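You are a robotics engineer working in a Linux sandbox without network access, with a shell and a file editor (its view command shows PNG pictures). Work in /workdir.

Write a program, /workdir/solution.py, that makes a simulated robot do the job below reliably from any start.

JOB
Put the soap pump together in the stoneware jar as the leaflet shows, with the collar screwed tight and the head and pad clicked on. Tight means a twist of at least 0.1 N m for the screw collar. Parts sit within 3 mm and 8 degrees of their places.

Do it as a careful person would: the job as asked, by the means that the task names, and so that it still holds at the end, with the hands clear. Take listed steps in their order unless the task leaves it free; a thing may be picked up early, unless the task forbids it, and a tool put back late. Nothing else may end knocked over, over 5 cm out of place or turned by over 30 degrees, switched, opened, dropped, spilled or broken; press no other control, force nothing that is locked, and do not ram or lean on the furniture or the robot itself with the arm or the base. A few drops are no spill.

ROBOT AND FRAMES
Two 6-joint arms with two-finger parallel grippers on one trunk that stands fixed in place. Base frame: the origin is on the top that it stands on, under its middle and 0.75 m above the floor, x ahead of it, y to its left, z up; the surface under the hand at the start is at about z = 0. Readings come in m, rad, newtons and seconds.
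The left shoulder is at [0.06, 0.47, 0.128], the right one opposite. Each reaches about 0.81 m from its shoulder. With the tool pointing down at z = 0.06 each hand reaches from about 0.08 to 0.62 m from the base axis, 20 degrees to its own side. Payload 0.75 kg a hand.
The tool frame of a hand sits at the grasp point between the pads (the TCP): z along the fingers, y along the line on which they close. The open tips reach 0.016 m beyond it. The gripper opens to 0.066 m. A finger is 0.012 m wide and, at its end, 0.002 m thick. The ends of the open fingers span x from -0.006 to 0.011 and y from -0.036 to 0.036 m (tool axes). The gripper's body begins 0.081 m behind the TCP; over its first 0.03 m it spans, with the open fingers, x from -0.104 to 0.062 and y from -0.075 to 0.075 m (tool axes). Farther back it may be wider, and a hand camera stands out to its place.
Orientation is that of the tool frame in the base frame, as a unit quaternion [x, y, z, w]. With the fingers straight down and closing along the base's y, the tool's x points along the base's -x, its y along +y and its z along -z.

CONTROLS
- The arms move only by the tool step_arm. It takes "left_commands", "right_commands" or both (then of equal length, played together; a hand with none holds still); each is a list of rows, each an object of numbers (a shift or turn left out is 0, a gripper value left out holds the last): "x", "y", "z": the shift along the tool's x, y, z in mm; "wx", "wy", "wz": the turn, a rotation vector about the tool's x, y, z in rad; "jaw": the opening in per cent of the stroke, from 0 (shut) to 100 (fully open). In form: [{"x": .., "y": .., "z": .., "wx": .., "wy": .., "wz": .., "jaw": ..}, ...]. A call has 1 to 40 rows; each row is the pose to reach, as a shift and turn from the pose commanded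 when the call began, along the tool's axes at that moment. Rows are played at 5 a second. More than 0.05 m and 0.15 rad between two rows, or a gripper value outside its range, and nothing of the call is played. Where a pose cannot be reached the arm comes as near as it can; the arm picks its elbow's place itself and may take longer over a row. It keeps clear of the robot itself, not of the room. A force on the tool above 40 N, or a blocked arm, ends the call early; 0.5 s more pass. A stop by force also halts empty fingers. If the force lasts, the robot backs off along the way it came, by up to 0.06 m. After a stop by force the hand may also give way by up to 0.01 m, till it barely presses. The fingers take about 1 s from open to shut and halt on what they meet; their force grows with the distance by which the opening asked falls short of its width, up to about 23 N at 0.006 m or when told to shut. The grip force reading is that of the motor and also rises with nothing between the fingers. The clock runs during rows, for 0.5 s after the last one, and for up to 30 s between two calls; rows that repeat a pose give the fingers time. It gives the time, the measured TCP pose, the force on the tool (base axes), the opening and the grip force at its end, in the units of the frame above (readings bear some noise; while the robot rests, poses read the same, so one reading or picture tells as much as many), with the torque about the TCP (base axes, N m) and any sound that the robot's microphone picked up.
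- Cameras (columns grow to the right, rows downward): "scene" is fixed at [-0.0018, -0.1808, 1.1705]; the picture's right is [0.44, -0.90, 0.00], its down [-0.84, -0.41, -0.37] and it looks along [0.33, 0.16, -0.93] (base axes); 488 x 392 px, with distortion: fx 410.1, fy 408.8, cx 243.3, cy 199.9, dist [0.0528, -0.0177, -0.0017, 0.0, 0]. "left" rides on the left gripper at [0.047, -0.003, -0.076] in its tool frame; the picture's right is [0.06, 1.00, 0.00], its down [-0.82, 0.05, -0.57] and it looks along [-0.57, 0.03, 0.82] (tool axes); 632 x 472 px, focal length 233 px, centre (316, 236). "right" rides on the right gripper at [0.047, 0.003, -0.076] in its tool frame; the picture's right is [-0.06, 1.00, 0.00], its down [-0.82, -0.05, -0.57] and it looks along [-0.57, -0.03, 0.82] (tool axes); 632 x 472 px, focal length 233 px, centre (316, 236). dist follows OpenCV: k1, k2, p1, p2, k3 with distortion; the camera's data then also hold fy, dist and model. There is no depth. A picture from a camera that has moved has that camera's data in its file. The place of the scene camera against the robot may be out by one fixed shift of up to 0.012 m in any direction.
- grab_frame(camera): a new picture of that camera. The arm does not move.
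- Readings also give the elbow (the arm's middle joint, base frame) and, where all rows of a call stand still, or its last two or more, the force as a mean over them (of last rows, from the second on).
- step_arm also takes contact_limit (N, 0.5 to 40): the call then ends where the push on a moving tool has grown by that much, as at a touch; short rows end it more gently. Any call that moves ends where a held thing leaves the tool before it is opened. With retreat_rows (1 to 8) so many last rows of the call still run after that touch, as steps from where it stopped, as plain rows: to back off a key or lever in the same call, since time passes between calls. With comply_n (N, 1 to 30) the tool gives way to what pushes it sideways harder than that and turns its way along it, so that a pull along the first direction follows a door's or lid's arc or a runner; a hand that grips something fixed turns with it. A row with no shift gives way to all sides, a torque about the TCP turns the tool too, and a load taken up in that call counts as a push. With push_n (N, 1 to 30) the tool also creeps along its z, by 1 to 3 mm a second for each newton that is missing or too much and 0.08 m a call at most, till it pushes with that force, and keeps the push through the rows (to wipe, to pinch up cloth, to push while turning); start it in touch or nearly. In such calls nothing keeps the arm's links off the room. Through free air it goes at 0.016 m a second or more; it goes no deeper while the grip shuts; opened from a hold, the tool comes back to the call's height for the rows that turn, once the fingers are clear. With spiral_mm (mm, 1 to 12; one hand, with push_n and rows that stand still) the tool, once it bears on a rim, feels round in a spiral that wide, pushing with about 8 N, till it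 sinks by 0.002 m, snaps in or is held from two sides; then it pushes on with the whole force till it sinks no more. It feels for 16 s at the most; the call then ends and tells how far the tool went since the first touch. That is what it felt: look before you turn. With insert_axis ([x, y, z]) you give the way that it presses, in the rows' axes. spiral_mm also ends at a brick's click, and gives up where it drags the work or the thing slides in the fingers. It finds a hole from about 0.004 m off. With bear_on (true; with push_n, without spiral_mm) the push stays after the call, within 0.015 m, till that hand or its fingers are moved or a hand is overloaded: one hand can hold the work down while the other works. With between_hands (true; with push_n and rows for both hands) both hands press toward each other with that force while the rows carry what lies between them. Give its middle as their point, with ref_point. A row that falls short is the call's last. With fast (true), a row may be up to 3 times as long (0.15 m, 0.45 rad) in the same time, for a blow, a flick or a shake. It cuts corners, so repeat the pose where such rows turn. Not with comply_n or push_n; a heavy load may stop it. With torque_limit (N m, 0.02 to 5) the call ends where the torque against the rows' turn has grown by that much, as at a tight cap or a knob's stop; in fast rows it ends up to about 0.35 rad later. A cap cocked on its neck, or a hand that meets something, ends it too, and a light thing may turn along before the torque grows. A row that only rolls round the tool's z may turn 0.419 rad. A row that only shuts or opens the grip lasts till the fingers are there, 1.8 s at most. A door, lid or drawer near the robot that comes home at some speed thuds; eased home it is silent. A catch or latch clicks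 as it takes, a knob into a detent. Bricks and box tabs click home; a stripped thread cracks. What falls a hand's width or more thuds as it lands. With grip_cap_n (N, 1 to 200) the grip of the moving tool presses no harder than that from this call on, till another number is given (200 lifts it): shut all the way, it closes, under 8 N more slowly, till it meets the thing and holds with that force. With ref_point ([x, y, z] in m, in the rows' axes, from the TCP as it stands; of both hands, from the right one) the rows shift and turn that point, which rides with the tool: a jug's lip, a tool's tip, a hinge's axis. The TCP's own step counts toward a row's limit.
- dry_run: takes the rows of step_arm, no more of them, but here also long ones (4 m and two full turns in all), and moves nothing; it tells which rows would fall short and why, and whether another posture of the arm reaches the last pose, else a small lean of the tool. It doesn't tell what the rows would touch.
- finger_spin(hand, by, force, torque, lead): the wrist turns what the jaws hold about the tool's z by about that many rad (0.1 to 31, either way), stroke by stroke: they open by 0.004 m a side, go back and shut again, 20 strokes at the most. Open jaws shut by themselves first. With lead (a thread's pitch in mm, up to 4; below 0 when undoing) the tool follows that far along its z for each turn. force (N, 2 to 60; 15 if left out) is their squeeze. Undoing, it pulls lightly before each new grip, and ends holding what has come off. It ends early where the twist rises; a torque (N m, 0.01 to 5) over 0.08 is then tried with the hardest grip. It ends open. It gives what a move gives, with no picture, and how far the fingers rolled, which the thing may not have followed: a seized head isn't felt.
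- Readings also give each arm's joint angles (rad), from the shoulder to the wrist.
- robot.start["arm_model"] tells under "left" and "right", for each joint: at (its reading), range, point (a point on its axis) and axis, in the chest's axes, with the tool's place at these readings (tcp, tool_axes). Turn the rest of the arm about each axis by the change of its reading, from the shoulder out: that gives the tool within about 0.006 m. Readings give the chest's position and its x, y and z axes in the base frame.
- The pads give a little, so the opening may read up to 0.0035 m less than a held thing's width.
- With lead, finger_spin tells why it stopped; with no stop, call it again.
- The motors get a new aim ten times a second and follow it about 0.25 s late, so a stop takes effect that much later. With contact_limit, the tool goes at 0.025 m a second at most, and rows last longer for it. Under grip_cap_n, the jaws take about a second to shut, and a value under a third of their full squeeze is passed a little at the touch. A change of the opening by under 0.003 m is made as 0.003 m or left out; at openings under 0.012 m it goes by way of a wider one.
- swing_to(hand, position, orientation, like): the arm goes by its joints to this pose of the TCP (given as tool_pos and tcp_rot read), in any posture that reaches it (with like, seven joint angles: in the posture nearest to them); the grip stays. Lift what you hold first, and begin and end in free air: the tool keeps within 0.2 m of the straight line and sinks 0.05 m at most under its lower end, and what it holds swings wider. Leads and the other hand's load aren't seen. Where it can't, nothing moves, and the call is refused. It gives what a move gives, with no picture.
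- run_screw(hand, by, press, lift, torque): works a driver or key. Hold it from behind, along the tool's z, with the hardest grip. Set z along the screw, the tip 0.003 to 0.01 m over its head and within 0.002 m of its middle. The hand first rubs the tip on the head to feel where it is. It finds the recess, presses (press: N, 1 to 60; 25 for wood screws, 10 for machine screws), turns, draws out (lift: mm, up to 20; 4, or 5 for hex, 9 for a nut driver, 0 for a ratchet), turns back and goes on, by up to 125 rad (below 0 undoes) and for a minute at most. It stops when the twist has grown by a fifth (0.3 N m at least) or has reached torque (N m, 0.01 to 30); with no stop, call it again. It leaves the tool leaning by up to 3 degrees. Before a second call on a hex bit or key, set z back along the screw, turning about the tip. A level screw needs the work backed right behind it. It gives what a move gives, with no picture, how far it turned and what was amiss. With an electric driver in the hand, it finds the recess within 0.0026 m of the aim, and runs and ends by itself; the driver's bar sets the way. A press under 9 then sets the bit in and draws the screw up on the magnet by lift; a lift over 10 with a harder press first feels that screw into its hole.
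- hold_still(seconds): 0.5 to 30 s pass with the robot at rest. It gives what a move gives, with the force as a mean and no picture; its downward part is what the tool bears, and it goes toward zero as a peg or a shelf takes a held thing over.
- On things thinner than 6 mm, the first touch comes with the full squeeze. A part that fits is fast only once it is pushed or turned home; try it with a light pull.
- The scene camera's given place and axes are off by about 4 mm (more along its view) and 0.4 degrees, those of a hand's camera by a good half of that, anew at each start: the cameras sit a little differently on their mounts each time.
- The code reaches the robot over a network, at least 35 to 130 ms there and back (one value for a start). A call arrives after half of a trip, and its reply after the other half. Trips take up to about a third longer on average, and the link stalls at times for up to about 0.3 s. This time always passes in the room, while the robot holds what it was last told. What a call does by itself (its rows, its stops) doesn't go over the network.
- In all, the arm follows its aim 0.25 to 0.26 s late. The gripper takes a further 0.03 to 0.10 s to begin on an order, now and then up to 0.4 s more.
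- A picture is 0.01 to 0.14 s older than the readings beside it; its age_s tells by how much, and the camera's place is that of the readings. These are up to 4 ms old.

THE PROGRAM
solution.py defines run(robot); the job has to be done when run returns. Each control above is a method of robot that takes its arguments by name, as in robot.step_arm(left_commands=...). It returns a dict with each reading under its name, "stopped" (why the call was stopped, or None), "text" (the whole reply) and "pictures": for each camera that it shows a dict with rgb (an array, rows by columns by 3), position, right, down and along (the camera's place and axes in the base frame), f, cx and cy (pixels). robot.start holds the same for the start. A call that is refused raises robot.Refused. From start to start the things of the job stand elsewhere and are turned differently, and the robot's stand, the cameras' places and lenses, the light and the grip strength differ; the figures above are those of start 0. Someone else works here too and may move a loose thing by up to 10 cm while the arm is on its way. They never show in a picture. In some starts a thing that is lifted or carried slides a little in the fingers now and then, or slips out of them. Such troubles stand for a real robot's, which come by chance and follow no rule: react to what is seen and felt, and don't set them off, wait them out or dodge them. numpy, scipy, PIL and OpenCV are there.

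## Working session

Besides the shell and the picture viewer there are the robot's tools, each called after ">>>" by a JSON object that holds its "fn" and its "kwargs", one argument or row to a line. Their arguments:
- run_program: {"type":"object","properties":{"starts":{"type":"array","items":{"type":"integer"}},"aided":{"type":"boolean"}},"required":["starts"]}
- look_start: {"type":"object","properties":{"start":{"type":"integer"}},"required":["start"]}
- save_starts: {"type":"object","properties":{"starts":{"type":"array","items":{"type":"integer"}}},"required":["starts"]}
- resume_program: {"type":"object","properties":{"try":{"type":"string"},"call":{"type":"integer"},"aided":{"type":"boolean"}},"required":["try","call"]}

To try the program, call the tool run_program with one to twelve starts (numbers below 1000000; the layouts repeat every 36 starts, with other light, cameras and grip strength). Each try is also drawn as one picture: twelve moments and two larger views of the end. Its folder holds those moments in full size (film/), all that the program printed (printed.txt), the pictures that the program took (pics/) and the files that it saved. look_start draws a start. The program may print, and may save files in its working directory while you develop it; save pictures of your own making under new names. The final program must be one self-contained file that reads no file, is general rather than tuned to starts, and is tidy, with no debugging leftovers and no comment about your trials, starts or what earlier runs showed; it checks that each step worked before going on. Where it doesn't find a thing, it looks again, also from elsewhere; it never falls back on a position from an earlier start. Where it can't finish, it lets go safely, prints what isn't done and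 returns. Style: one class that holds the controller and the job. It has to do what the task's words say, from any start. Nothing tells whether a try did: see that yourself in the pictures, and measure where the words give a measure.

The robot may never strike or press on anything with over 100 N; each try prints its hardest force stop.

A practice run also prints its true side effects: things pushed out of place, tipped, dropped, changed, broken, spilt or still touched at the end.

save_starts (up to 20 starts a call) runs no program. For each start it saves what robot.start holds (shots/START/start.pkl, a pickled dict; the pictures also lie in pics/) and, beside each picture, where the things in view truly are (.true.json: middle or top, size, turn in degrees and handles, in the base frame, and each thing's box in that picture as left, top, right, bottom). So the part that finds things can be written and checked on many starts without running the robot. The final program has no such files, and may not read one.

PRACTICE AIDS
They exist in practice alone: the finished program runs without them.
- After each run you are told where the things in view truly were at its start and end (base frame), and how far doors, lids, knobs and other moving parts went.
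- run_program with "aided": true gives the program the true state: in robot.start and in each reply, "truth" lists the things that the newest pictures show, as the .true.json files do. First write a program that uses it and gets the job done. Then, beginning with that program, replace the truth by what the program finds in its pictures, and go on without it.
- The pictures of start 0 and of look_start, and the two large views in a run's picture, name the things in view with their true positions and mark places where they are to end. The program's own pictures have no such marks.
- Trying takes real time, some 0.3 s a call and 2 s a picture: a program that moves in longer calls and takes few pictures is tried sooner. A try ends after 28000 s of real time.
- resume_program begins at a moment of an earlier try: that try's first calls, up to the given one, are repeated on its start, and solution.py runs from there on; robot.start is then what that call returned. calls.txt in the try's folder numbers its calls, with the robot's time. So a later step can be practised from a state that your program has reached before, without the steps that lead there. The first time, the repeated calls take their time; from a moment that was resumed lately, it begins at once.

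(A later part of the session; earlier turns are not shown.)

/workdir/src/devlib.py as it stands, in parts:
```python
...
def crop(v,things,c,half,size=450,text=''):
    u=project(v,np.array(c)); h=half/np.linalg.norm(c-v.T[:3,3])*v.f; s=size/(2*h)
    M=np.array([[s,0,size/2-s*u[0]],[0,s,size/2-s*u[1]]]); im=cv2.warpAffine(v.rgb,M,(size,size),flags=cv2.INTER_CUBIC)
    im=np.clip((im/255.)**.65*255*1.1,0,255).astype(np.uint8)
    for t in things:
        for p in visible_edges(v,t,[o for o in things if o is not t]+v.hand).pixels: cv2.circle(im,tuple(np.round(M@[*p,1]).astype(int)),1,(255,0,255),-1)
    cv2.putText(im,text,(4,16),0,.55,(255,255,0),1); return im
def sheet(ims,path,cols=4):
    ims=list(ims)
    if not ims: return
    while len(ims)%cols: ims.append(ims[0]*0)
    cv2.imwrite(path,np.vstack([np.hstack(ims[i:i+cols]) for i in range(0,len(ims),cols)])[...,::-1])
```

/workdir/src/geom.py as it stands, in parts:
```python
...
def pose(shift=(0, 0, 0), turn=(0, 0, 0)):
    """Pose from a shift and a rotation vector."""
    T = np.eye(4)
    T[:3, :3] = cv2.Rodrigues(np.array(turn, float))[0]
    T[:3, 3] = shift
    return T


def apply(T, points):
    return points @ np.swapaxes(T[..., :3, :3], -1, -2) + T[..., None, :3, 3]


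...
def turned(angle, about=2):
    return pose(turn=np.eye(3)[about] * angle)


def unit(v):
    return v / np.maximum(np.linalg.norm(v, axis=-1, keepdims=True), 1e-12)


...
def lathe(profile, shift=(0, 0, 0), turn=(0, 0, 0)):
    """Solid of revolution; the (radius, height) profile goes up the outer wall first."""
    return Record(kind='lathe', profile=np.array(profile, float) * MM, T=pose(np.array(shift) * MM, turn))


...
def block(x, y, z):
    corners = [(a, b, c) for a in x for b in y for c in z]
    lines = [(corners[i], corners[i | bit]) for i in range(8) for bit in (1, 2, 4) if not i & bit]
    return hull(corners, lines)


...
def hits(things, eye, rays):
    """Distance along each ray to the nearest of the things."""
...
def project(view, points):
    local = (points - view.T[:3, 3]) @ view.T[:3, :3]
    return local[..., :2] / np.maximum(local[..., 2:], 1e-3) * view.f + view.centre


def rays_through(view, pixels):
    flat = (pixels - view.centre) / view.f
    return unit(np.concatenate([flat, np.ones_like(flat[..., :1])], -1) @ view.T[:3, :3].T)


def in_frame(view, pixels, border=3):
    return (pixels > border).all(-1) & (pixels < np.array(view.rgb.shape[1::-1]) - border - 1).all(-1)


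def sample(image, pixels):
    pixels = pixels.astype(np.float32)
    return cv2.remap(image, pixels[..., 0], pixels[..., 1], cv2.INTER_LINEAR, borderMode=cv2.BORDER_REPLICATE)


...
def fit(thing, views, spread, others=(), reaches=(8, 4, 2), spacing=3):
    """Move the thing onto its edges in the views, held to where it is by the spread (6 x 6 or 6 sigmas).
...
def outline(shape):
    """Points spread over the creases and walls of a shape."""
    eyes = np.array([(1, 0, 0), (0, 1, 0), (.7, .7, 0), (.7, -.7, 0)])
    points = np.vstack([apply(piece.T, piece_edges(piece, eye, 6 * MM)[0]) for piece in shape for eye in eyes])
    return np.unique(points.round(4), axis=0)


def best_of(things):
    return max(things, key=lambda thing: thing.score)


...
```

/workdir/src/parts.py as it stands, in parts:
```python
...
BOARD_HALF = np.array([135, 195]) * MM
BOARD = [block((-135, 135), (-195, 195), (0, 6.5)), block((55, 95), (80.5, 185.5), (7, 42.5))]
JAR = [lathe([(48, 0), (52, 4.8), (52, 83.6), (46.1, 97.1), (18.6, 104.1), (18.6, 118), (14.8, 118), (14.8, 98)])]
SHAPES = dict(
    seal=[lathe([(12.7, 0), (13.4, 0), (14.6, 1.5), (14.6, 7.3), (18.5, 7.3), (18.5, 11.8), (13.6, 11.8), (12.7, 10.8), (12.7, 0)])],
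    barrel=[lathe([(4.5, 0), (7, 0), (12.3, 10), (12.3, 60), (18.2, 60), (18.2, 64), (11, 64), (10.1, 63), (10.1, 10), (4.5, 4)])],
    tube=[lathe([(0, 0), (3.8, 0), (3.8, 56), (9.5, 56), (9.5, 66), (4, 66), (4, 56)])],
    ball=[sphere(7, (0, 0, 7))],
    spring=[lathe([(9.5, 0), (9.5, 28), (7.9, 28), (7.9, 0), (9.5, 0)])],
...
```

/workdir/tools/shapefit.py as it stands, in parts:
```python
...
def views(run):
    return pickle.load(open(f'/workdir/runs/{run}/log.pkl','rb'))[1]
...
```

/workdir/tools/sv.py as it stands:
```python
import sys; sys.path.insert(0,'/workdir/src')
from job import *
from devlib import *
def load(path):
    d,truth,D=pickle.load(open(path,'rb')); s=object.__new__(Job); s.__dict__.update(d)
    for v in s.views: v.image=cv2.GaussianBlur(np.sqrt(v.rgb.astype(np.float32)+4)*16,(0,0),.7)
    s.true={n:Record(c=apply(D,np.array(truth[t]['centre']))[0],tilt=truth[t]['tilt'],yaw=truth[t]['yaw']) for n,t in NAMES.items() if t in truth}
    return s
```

View /workdir/view/a.png

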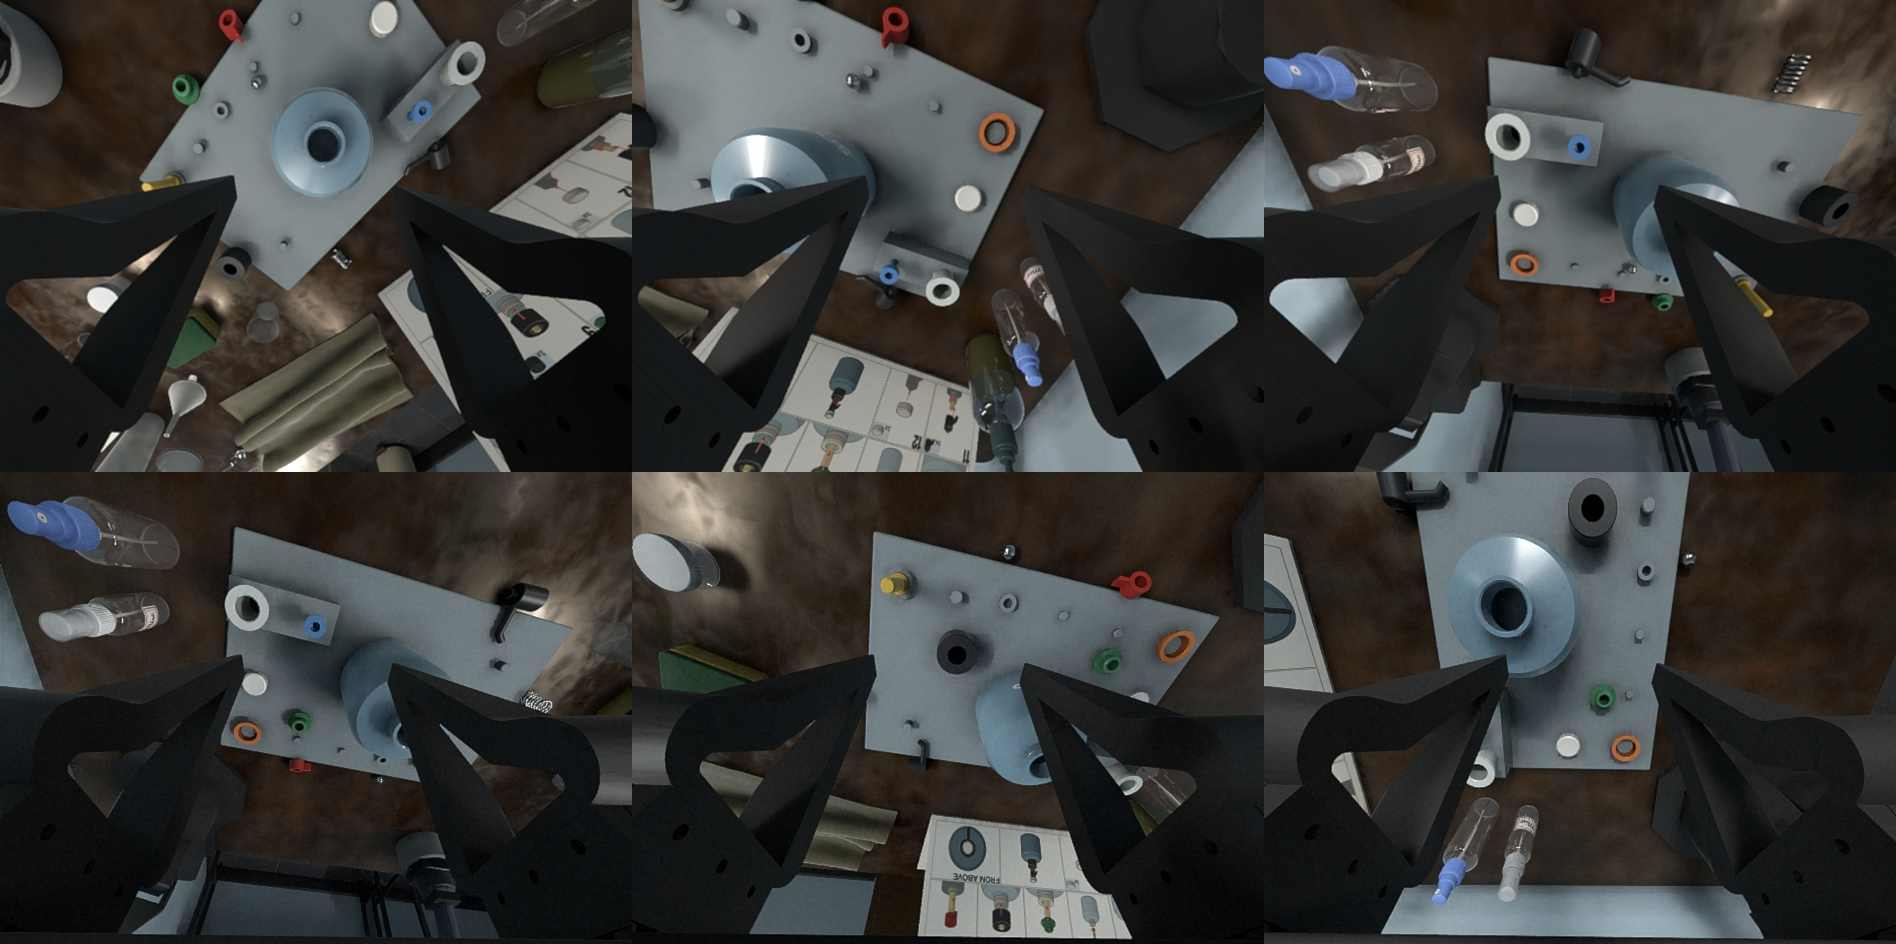

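```bash
cd /workdir; cat > /tmp/a.py <<'E'
import sys; sys.path.insert(0,'/workdir/tools')
from sv import *
S=[load(f'/workdir/runs/021_start{i}/survey.pkl') for i in (14,19,28,29)]
ims=[]
for n,h in (('spring',.022),('ball',.016),('guide',.025)):
    for s in S:
        v=[v for v in s.views if getattr(v,'name',0)==n][0]; ims.append(crop(v,[],s.true[n].c,h,size=360,text=n))
sheet(ims,'/workdir/view/a.png',4)
E
python3 /tmp/a.py
```

```text
(no output)
```

View /workdir/view/a.png

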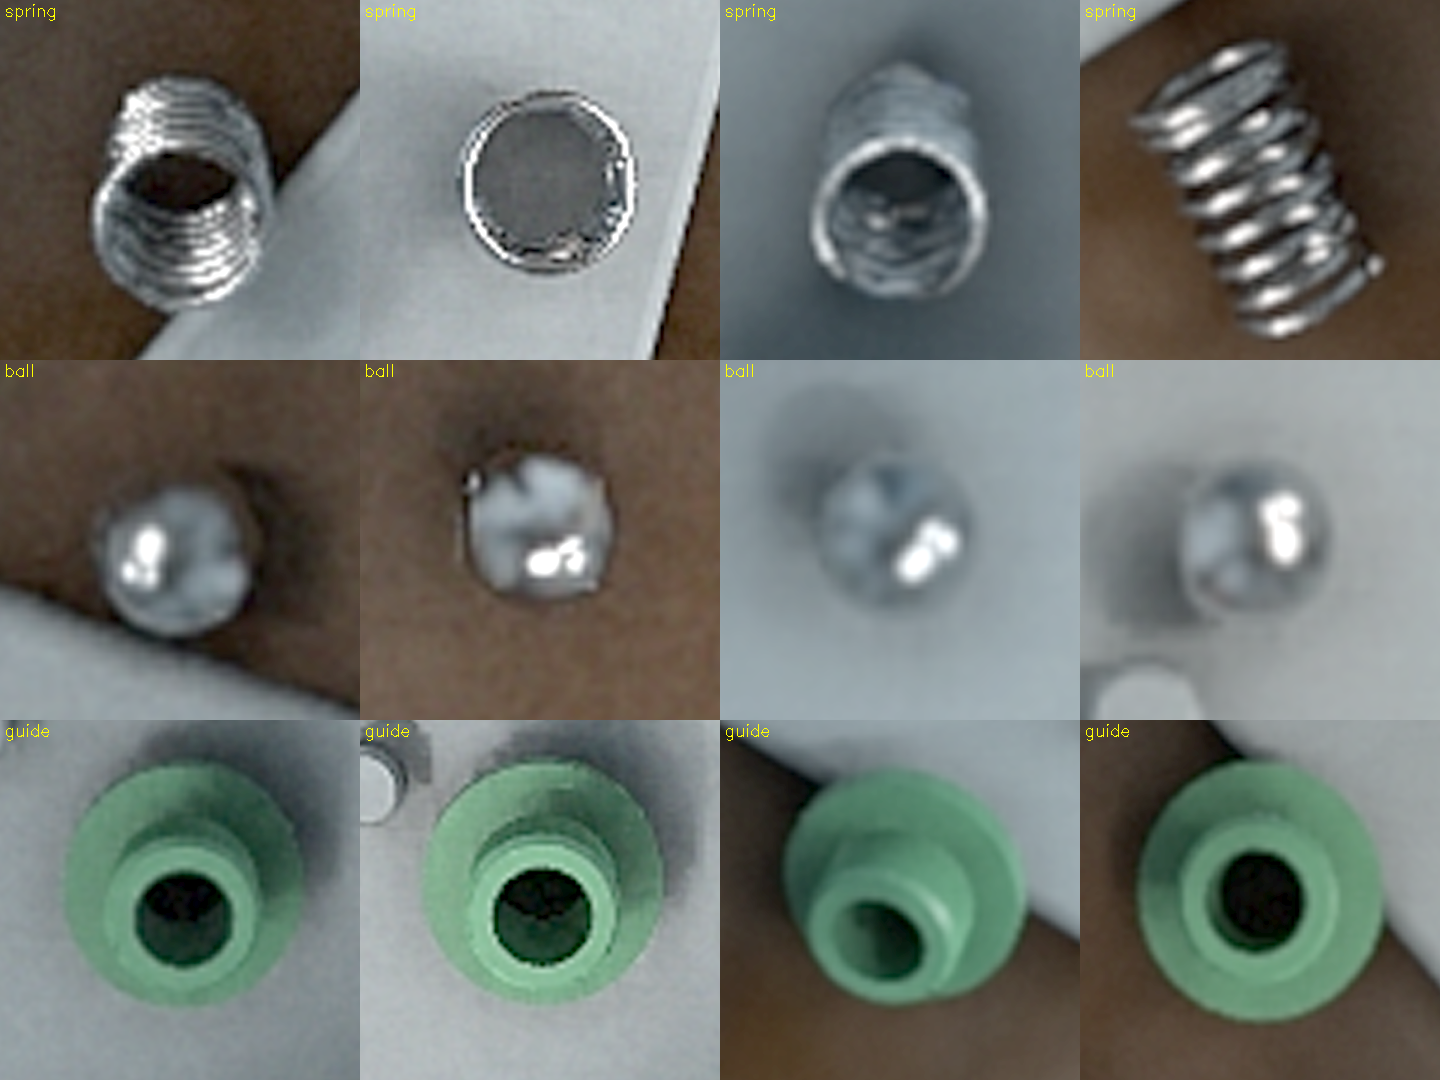

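```bash
cd /workdir; python3 - <<'E'
s=open('src/parts.py').read()
s=s.replace("""BOARD = [block((-135, 135), (-195, 195), (0, 6.5)), block((55, 95), (80.5, 185.5), (7, 42.5))]
""","""PEGS = [(-95, 85, 4.3, 12), (-100, 15, 4.4, 12), (-100, -50, 8.9, 12.9), (-95, -105, 6.1, 16), (75, -132.6, 4.5, 15),
        (-95, 155, 10.5, 15)]
BOARD = [block((-135, 135), (-195, 195), (0, 6.5)), block((55, 95), (80.5, 185.5), (7, 42.5)),
         *(lathe([(radius, 7), (radius, top), (0, top)], (x, y, 0)) for x, y, radius, top in PEGS)]
""")
open('src/parts.py','w').write(s)
E
cat > /tmp/a.py <<'E'
import sys; sys.path.insert(0,'/workdir/tools')
from sv import *
rng=np.random.default_rng(0); out={}
np.set_printoptions(precision=2)
for i in (14,19,28,29):
    s=load(f'/workdir/runs/021_start{i}/survey.pkl'); s.board.shape=BOARD
    g=apply(s.board.T,np.array([(x,y,.007) for x in np.arange(-.12,.121,.02) for y in np.arange(-.18,.181,.02)])); cols=[]
    for v in s.views[:5]:
        u=project(v,g); d=np.linalg.norm(g-v.T[:3,3],axis=1); ok=in_frame(v,u)&(hits([s.jar,*v.hand],v.T[:3,3],unit(g-v.T[:3,3]))>d); cols.append(sample(v.image,u[None,ok])[0])
    white=np.median(np.vstack(cols),0); print(i,'board',white,[int(np.median(c)) for c in cols])
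    for n,t in s.true.items():
        vs=s.views[:5]+[v for v in s.views if getattr(v,'name',0)==n]
        if (i,n)==(29,'sleeve'): vs=vs[-1:]
        o=outline(SHAPES[n]); mid=(o.max(0)+o.min(0))/2; c=[]
        for k in range(60 if n=='head' else 24 if t.tilt or n=='sleeve' else 1):
            T=turned(rng.uniform(0,6.3))@turned(np.radians(t.tilt)*(n!='ball'),0)@turned(rng.choice([0,np.pi]) if n=='head' else rng.uniform(0,6.3)); T=pose(t.c)@T@pose(-mid)
            c.append(fit(Record(shape=SHAPES[n],T=T),vs[-3:] if len(vs)>5 else vs,[.002]*3+[.15]*3,[s.board,s.jar]))
        p=best_of(c); fit(p,vs,[.002]*3+[.15]*3,[s.board,s.jar]); p.name=n; out[i,n]=p; tones=[]; sc=[]
        for v in vs:
            u=project(v,apply(p.T,o)); lo,hi=u.min(0),u.max(0)
            if not in_frame(v,u).all(): continue
            px=np.stack(np.meshgrid(np.linspace(lo[0],hi[0],16),np.linspace(lo[1],hi[1],16)),-1).reshape(-1,2); r=rays_through(v,px); e=v.T[:3,3]
            ok=hits([p],e,r)<hits([s.jar,s.board,*v.hand],e,r)
            if ok.sum()>20: tones.append(np.log(sample(v.image,px[None,ok])[0]/white)); sc.append(fit(Record(shape=p.shape,T=p.T),[v],[1e-5]*6,[s.board,s.jar],reaches=(2,)).score)
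        tn=np.vstack(tones); L=tn.mean(1); ch=np.c_[tn[:,0]-tn[:,1],tn[:,2]-tn[:,1]]
        print('  %-6s %.2f'%(n,p.score),'err',((apply(p.T,mid)[0]-t.c)*1e3).round(1),'tilt %d/%d'%(np.degrees(np.arccos(p.T[2,2])),t.tilt),'L',np.percentile(L,[10,50,90]),'ch',np.median(ch,0),'+-',np.subtract(*np.percentile(ch,[84,16],0))/2,'min %.2f'%min(sc))
pickle.dump(out,open('/workdir/view/fits.pkl','wb'))
E
time python3 /tmp/a.py
```

```text
14 board [162.3  169.69 172.62] [173, 161, 164, 171, 167]
  seal   0.76 err [-0.2  0.5 -0.1] tilt 1/0 L [-0.43 -0.09 -0.02] ch [ 0.27 -0.24] +- [0.04 0.06] min 0.69
  barrel 0.75 err [-0.1  1.1  0.3] tilt 0/0 L [-0.27  0.2   0.25] ch [ 0.01 -0.02] +- [0.01 0.  ] min 0.69
  tube   0.67 err [0.2 0.3 0.1] tilt 1/0 L [-0.39 -0.02  0.03] ch [-0.16  0.14] +- [0.03 0.02] min 0.58
  ball   0.45 err [ 2.5  0.6 -5.3] tilt 5/0 L [-0.96 -0.38 -0.05] ch [ 0.02 -0.01] +- [0.06 0.04] min 0.21
  spring 0.65 err [ 0.4  1.5 -3.6] tilt 3/0 L [-0.54 -0.15  0.15] ch [ 0.03 -0.01] +- [0.02 0.01] min 0.56
  piston 0.76 err [-0.1  0.3  0.5] tilt 1/0 L [-0.38 -0.16  0.09] ch [ 0.09 -0.32] +- [0.02 0.08] min 0.72
  guide  0.67 err [-0.1  0.6 -0.4] tilt 1/0 L [-0.67 -0.25 -0.16] ch [-0.23 -0.16] +- [0.05 0.03] min 0.58
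  collar 0.77 err [0.  0.5 0.6] tilt 1/0 L [-0.71 -0.4  -0.06] ch [0.02 0.  ] +- [0.02 0.01] min 0.69
  sleeve 0.46 err [-0.5  0.5  2.8] tilt 44/33 L [-0.75 -0.4  -0.28] ch [ 0.54 -0.06] +- [0.08 0.02] min 0.32
  head   0.53 err [-0.2 -0.3  0.7] tilt 90/90 L [-0.86 -0.54 -0.25] ch [0.01 0.01] +- [0.03 0.02] min 0.46
  pad    0.68 err [ 0.   0.6 -0.2] tilt 4/0 L [0.11 0.25 0.29] ch [ 0.03 -0.02] +- [0. 0.] min 0.44
19 board [182.25 187.14 188.53] [179, 188, 186, 187, 194]
  seal   0.79 err [-0.4  0.5  0.3] tilt 1/0 L [-0.42 -0.06  0.03] ch [ 0.26 -0.24] +- [0.04 0.05] min 0.73
  barrel 0.78 err [-0.4  0.7  0.5] tilt 0/0 L [-0.32  0.13  0.3 ] ch [ 0.01 -0.02] +- [0.01 0.01] min 0.74
  tube   0.72 err [0.8 1.8 0.9] tilt 2/0 L [-0.41 -0.03  0.05] ch [-0.16  0.14] +- [0.03 0.02] min 0.60
  ball   0.54 err [-1.   1.4 -1. ] tilt 3/66 L [-0.7  -0.32 -0.02] ch [ 0.03 -0.01] +- [0.07 0.05] min 0.38
  spring 0.73 err [ 0.3 -0.3  0.8] tilt 1/0 L [-0.35 -0.14  0.05] ch [ 0.02 -0.  ] +- [0.02 0.01] min 0.61
  piston 0.81 err [-0.2 -0.2  1. ] tilt 0/0 L [-0.4  -0.18  0.1 ] ch [ 0.09 -0.31] +- [0.02 0.08] min 0.75
  guide  0.69 err [-0.3  0.7 -0.5] tilt 1/0 L [-0.63 -0.26 -0.13] ch [-0.23 -0.16] +- [0.05 0.03] min 0.60
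  collar 0.82 err [-0.2  0.1  0.8] tilt 1/0 L [-0.64 -0.45 -0.31] ch [0.01 0.01] +- [0.02 0.01] min 0.71
  sleeve 0.77 err [-0.5  0.1  0.9] tilt 1/0 L [-0.78 -0.21 -0.07] ch [ 0.48 -0.04] +- [0.12 0.02] min 0.67
  head   0.66 err [ 0.5  0.8 -1.9] tilt 90/90 L [-0.72 -0.5  -0.22] ch [0.01 0.01] +- [0.02 0.01] min 0.61
  pad    0.71 err [-0.4  0.2  0.8] tilt 0/0 L [0.05 0.26 0.32] ch [ 0.03 -0.02] +- [0. 0.] min 0.60
28 board [163.45 173.91 178.36] [176, 171, 165, 168, 170]
  seal   0.71 err [ 0.1  0.2 -0.1] tilt 2/0 L [-0.39 -0.1  -0.02] ch [ 0.27 -0.24] +- [0.03 0.05] min 0.65
  barrel 0.67 err [0.3 0.9 0.4] tilt 0/0 L [-0.25  0.18  0.26] ch [ 0.01 -0.02] +- [0.01 0.  ] min 0.60
  tube   0.62 err [-1.8  0.1  0.4] tilt 3/0 L [-0.3  -0.03  0.03] ch [-0.16  0.14] +- [0.03 0.02] min 0.56
  ball   0.52 err [ 0.1 -0.   0.5] tilt 0/0 L [-0.23 -0.14  0.07] ch [-0.01  0.  ] +- [0.02 0.01] min 0.26
  spring 0.52 err [-0.5  0.2  1.3] tilt 1/0 L [-0.57 -0.3  -0.06] ch [-0.01  0.01] +- [0.02 0.01] min 0.39
  piston 0.71 err [-0.   0.5  0.7] tilt 1/0 L [-0.34 -0.16  0.05] ch [ 0.09 -0.32] +- [0.02 0.09] min 0.64
  guide  0.62 err [-0.1  0.3  1. ] tilt 34/36 L [-0.58 -0.28 -0.13] ch [-0.24 -0.17] +- [0.06 0.02] min 0.55
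  collar 0.77 err [-0.   0.3  0.2] tilt 1/0 L [-0.78 -0.45 -0.14] ch [0.01 0.01] +- [0.03 0.01] min 0.59
  sleeve 0.67 err [-0.1 -0.   0.5] tilt 9/11 L [-0.81 -0.41 -0.26] ch [ 0.55 -0.07] +- [0.08 0.02] min 0.56
  head   0.50 err [ 2.2  0.5 -1. ] tilt 92/89 L [-0.73 -0.52 -0.26] ch [0.01 0.01] +- [0.03 0.02] min 0.45
  pad    0.64 err [ 0.   0.5 -0.2] tilt 3/0 L [0.11 0.25 0.29] ch [ 0.03 -0.02] +- [0. 0.] min 0.47
29 board [169.46 174.63 175.82] [179, 174, 171, 172, 168]
  seal   0.72 err [-0.   0.3  0.1] tilt 2/0 L [-0.45 -0.13 -0.04] ch [ 0.27 -0.24] +- [0.03 0.06] min 0.67
  barrel 0.69 err [0.2 0.8 0.4] tilt 0/0 L [-0.26  0.15  0.25] ch [ 0.01 -0.02] +- [0.01 0.  ] min 0.64
  tube   0.66 err [-0.7  0.7  0.8] tilt 1/0 L [-0.33 -0.01  0.01] ch [-0.16  0.15] +- [0.03 0.02] min 0.58
  ball   0.49 err [-0.5  0.  -0.8] tilt 0/0 L [-0.26 -0.15  0.05] ch [-0.  0.] +- [0.02 0.01] min 0.30
  spring 0.56 err [ 1.  -0.5 -0.2] tilt 88/90 L [-0.62 -0.32  0.06] ch [ 0.03 -0.01] +- [0.03 0.03] min 0.37
  piston 0.75 err [-0.1  0.1  0.2] tilt 0/0 L [-0.34 -0.17  0.07] ch [ 0.09 -0.3 ] +- [0.02 0.08] min 0.67
  guide  0.69 err [0.2 0.2 1.5] tilt 4/6 L [-0.66 -0.26 -0.14] ch [-0.24 -0.17] +- [0.05 0.02] min 0.62
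  collar 0.65 err [-0.   0.4  0.4] tilt 13/13 L [-0.9  -0.45 -0.14] ch [ 0.03 -0.  ] +- [0.03 0.02] min 0.53
  sleeve 0.79 err [0.7 0.2 4.4] tilt 0/0 L [-0.5  -0.26 -0.22] ch [ 0.53 -0.06] +- [0.03 0.01] min 0.79
  head   0.55 err [ 1.5 -0.  -1.6] tilt 71/71 L [-0.76 -0.52 -0.25] ch [0.02 0.  ] +- [0.02 0.01] min 0.50
  pad    0.65 err [-0.1  0.7 -0.3] tilt 3/0 L [0.05 0.25 0.3 ] ch [ 0.03 -0.02] +- [0. 0.] min 0.57
real	0m12.733s
user	0m12.371s
sys	0m0.089s
```

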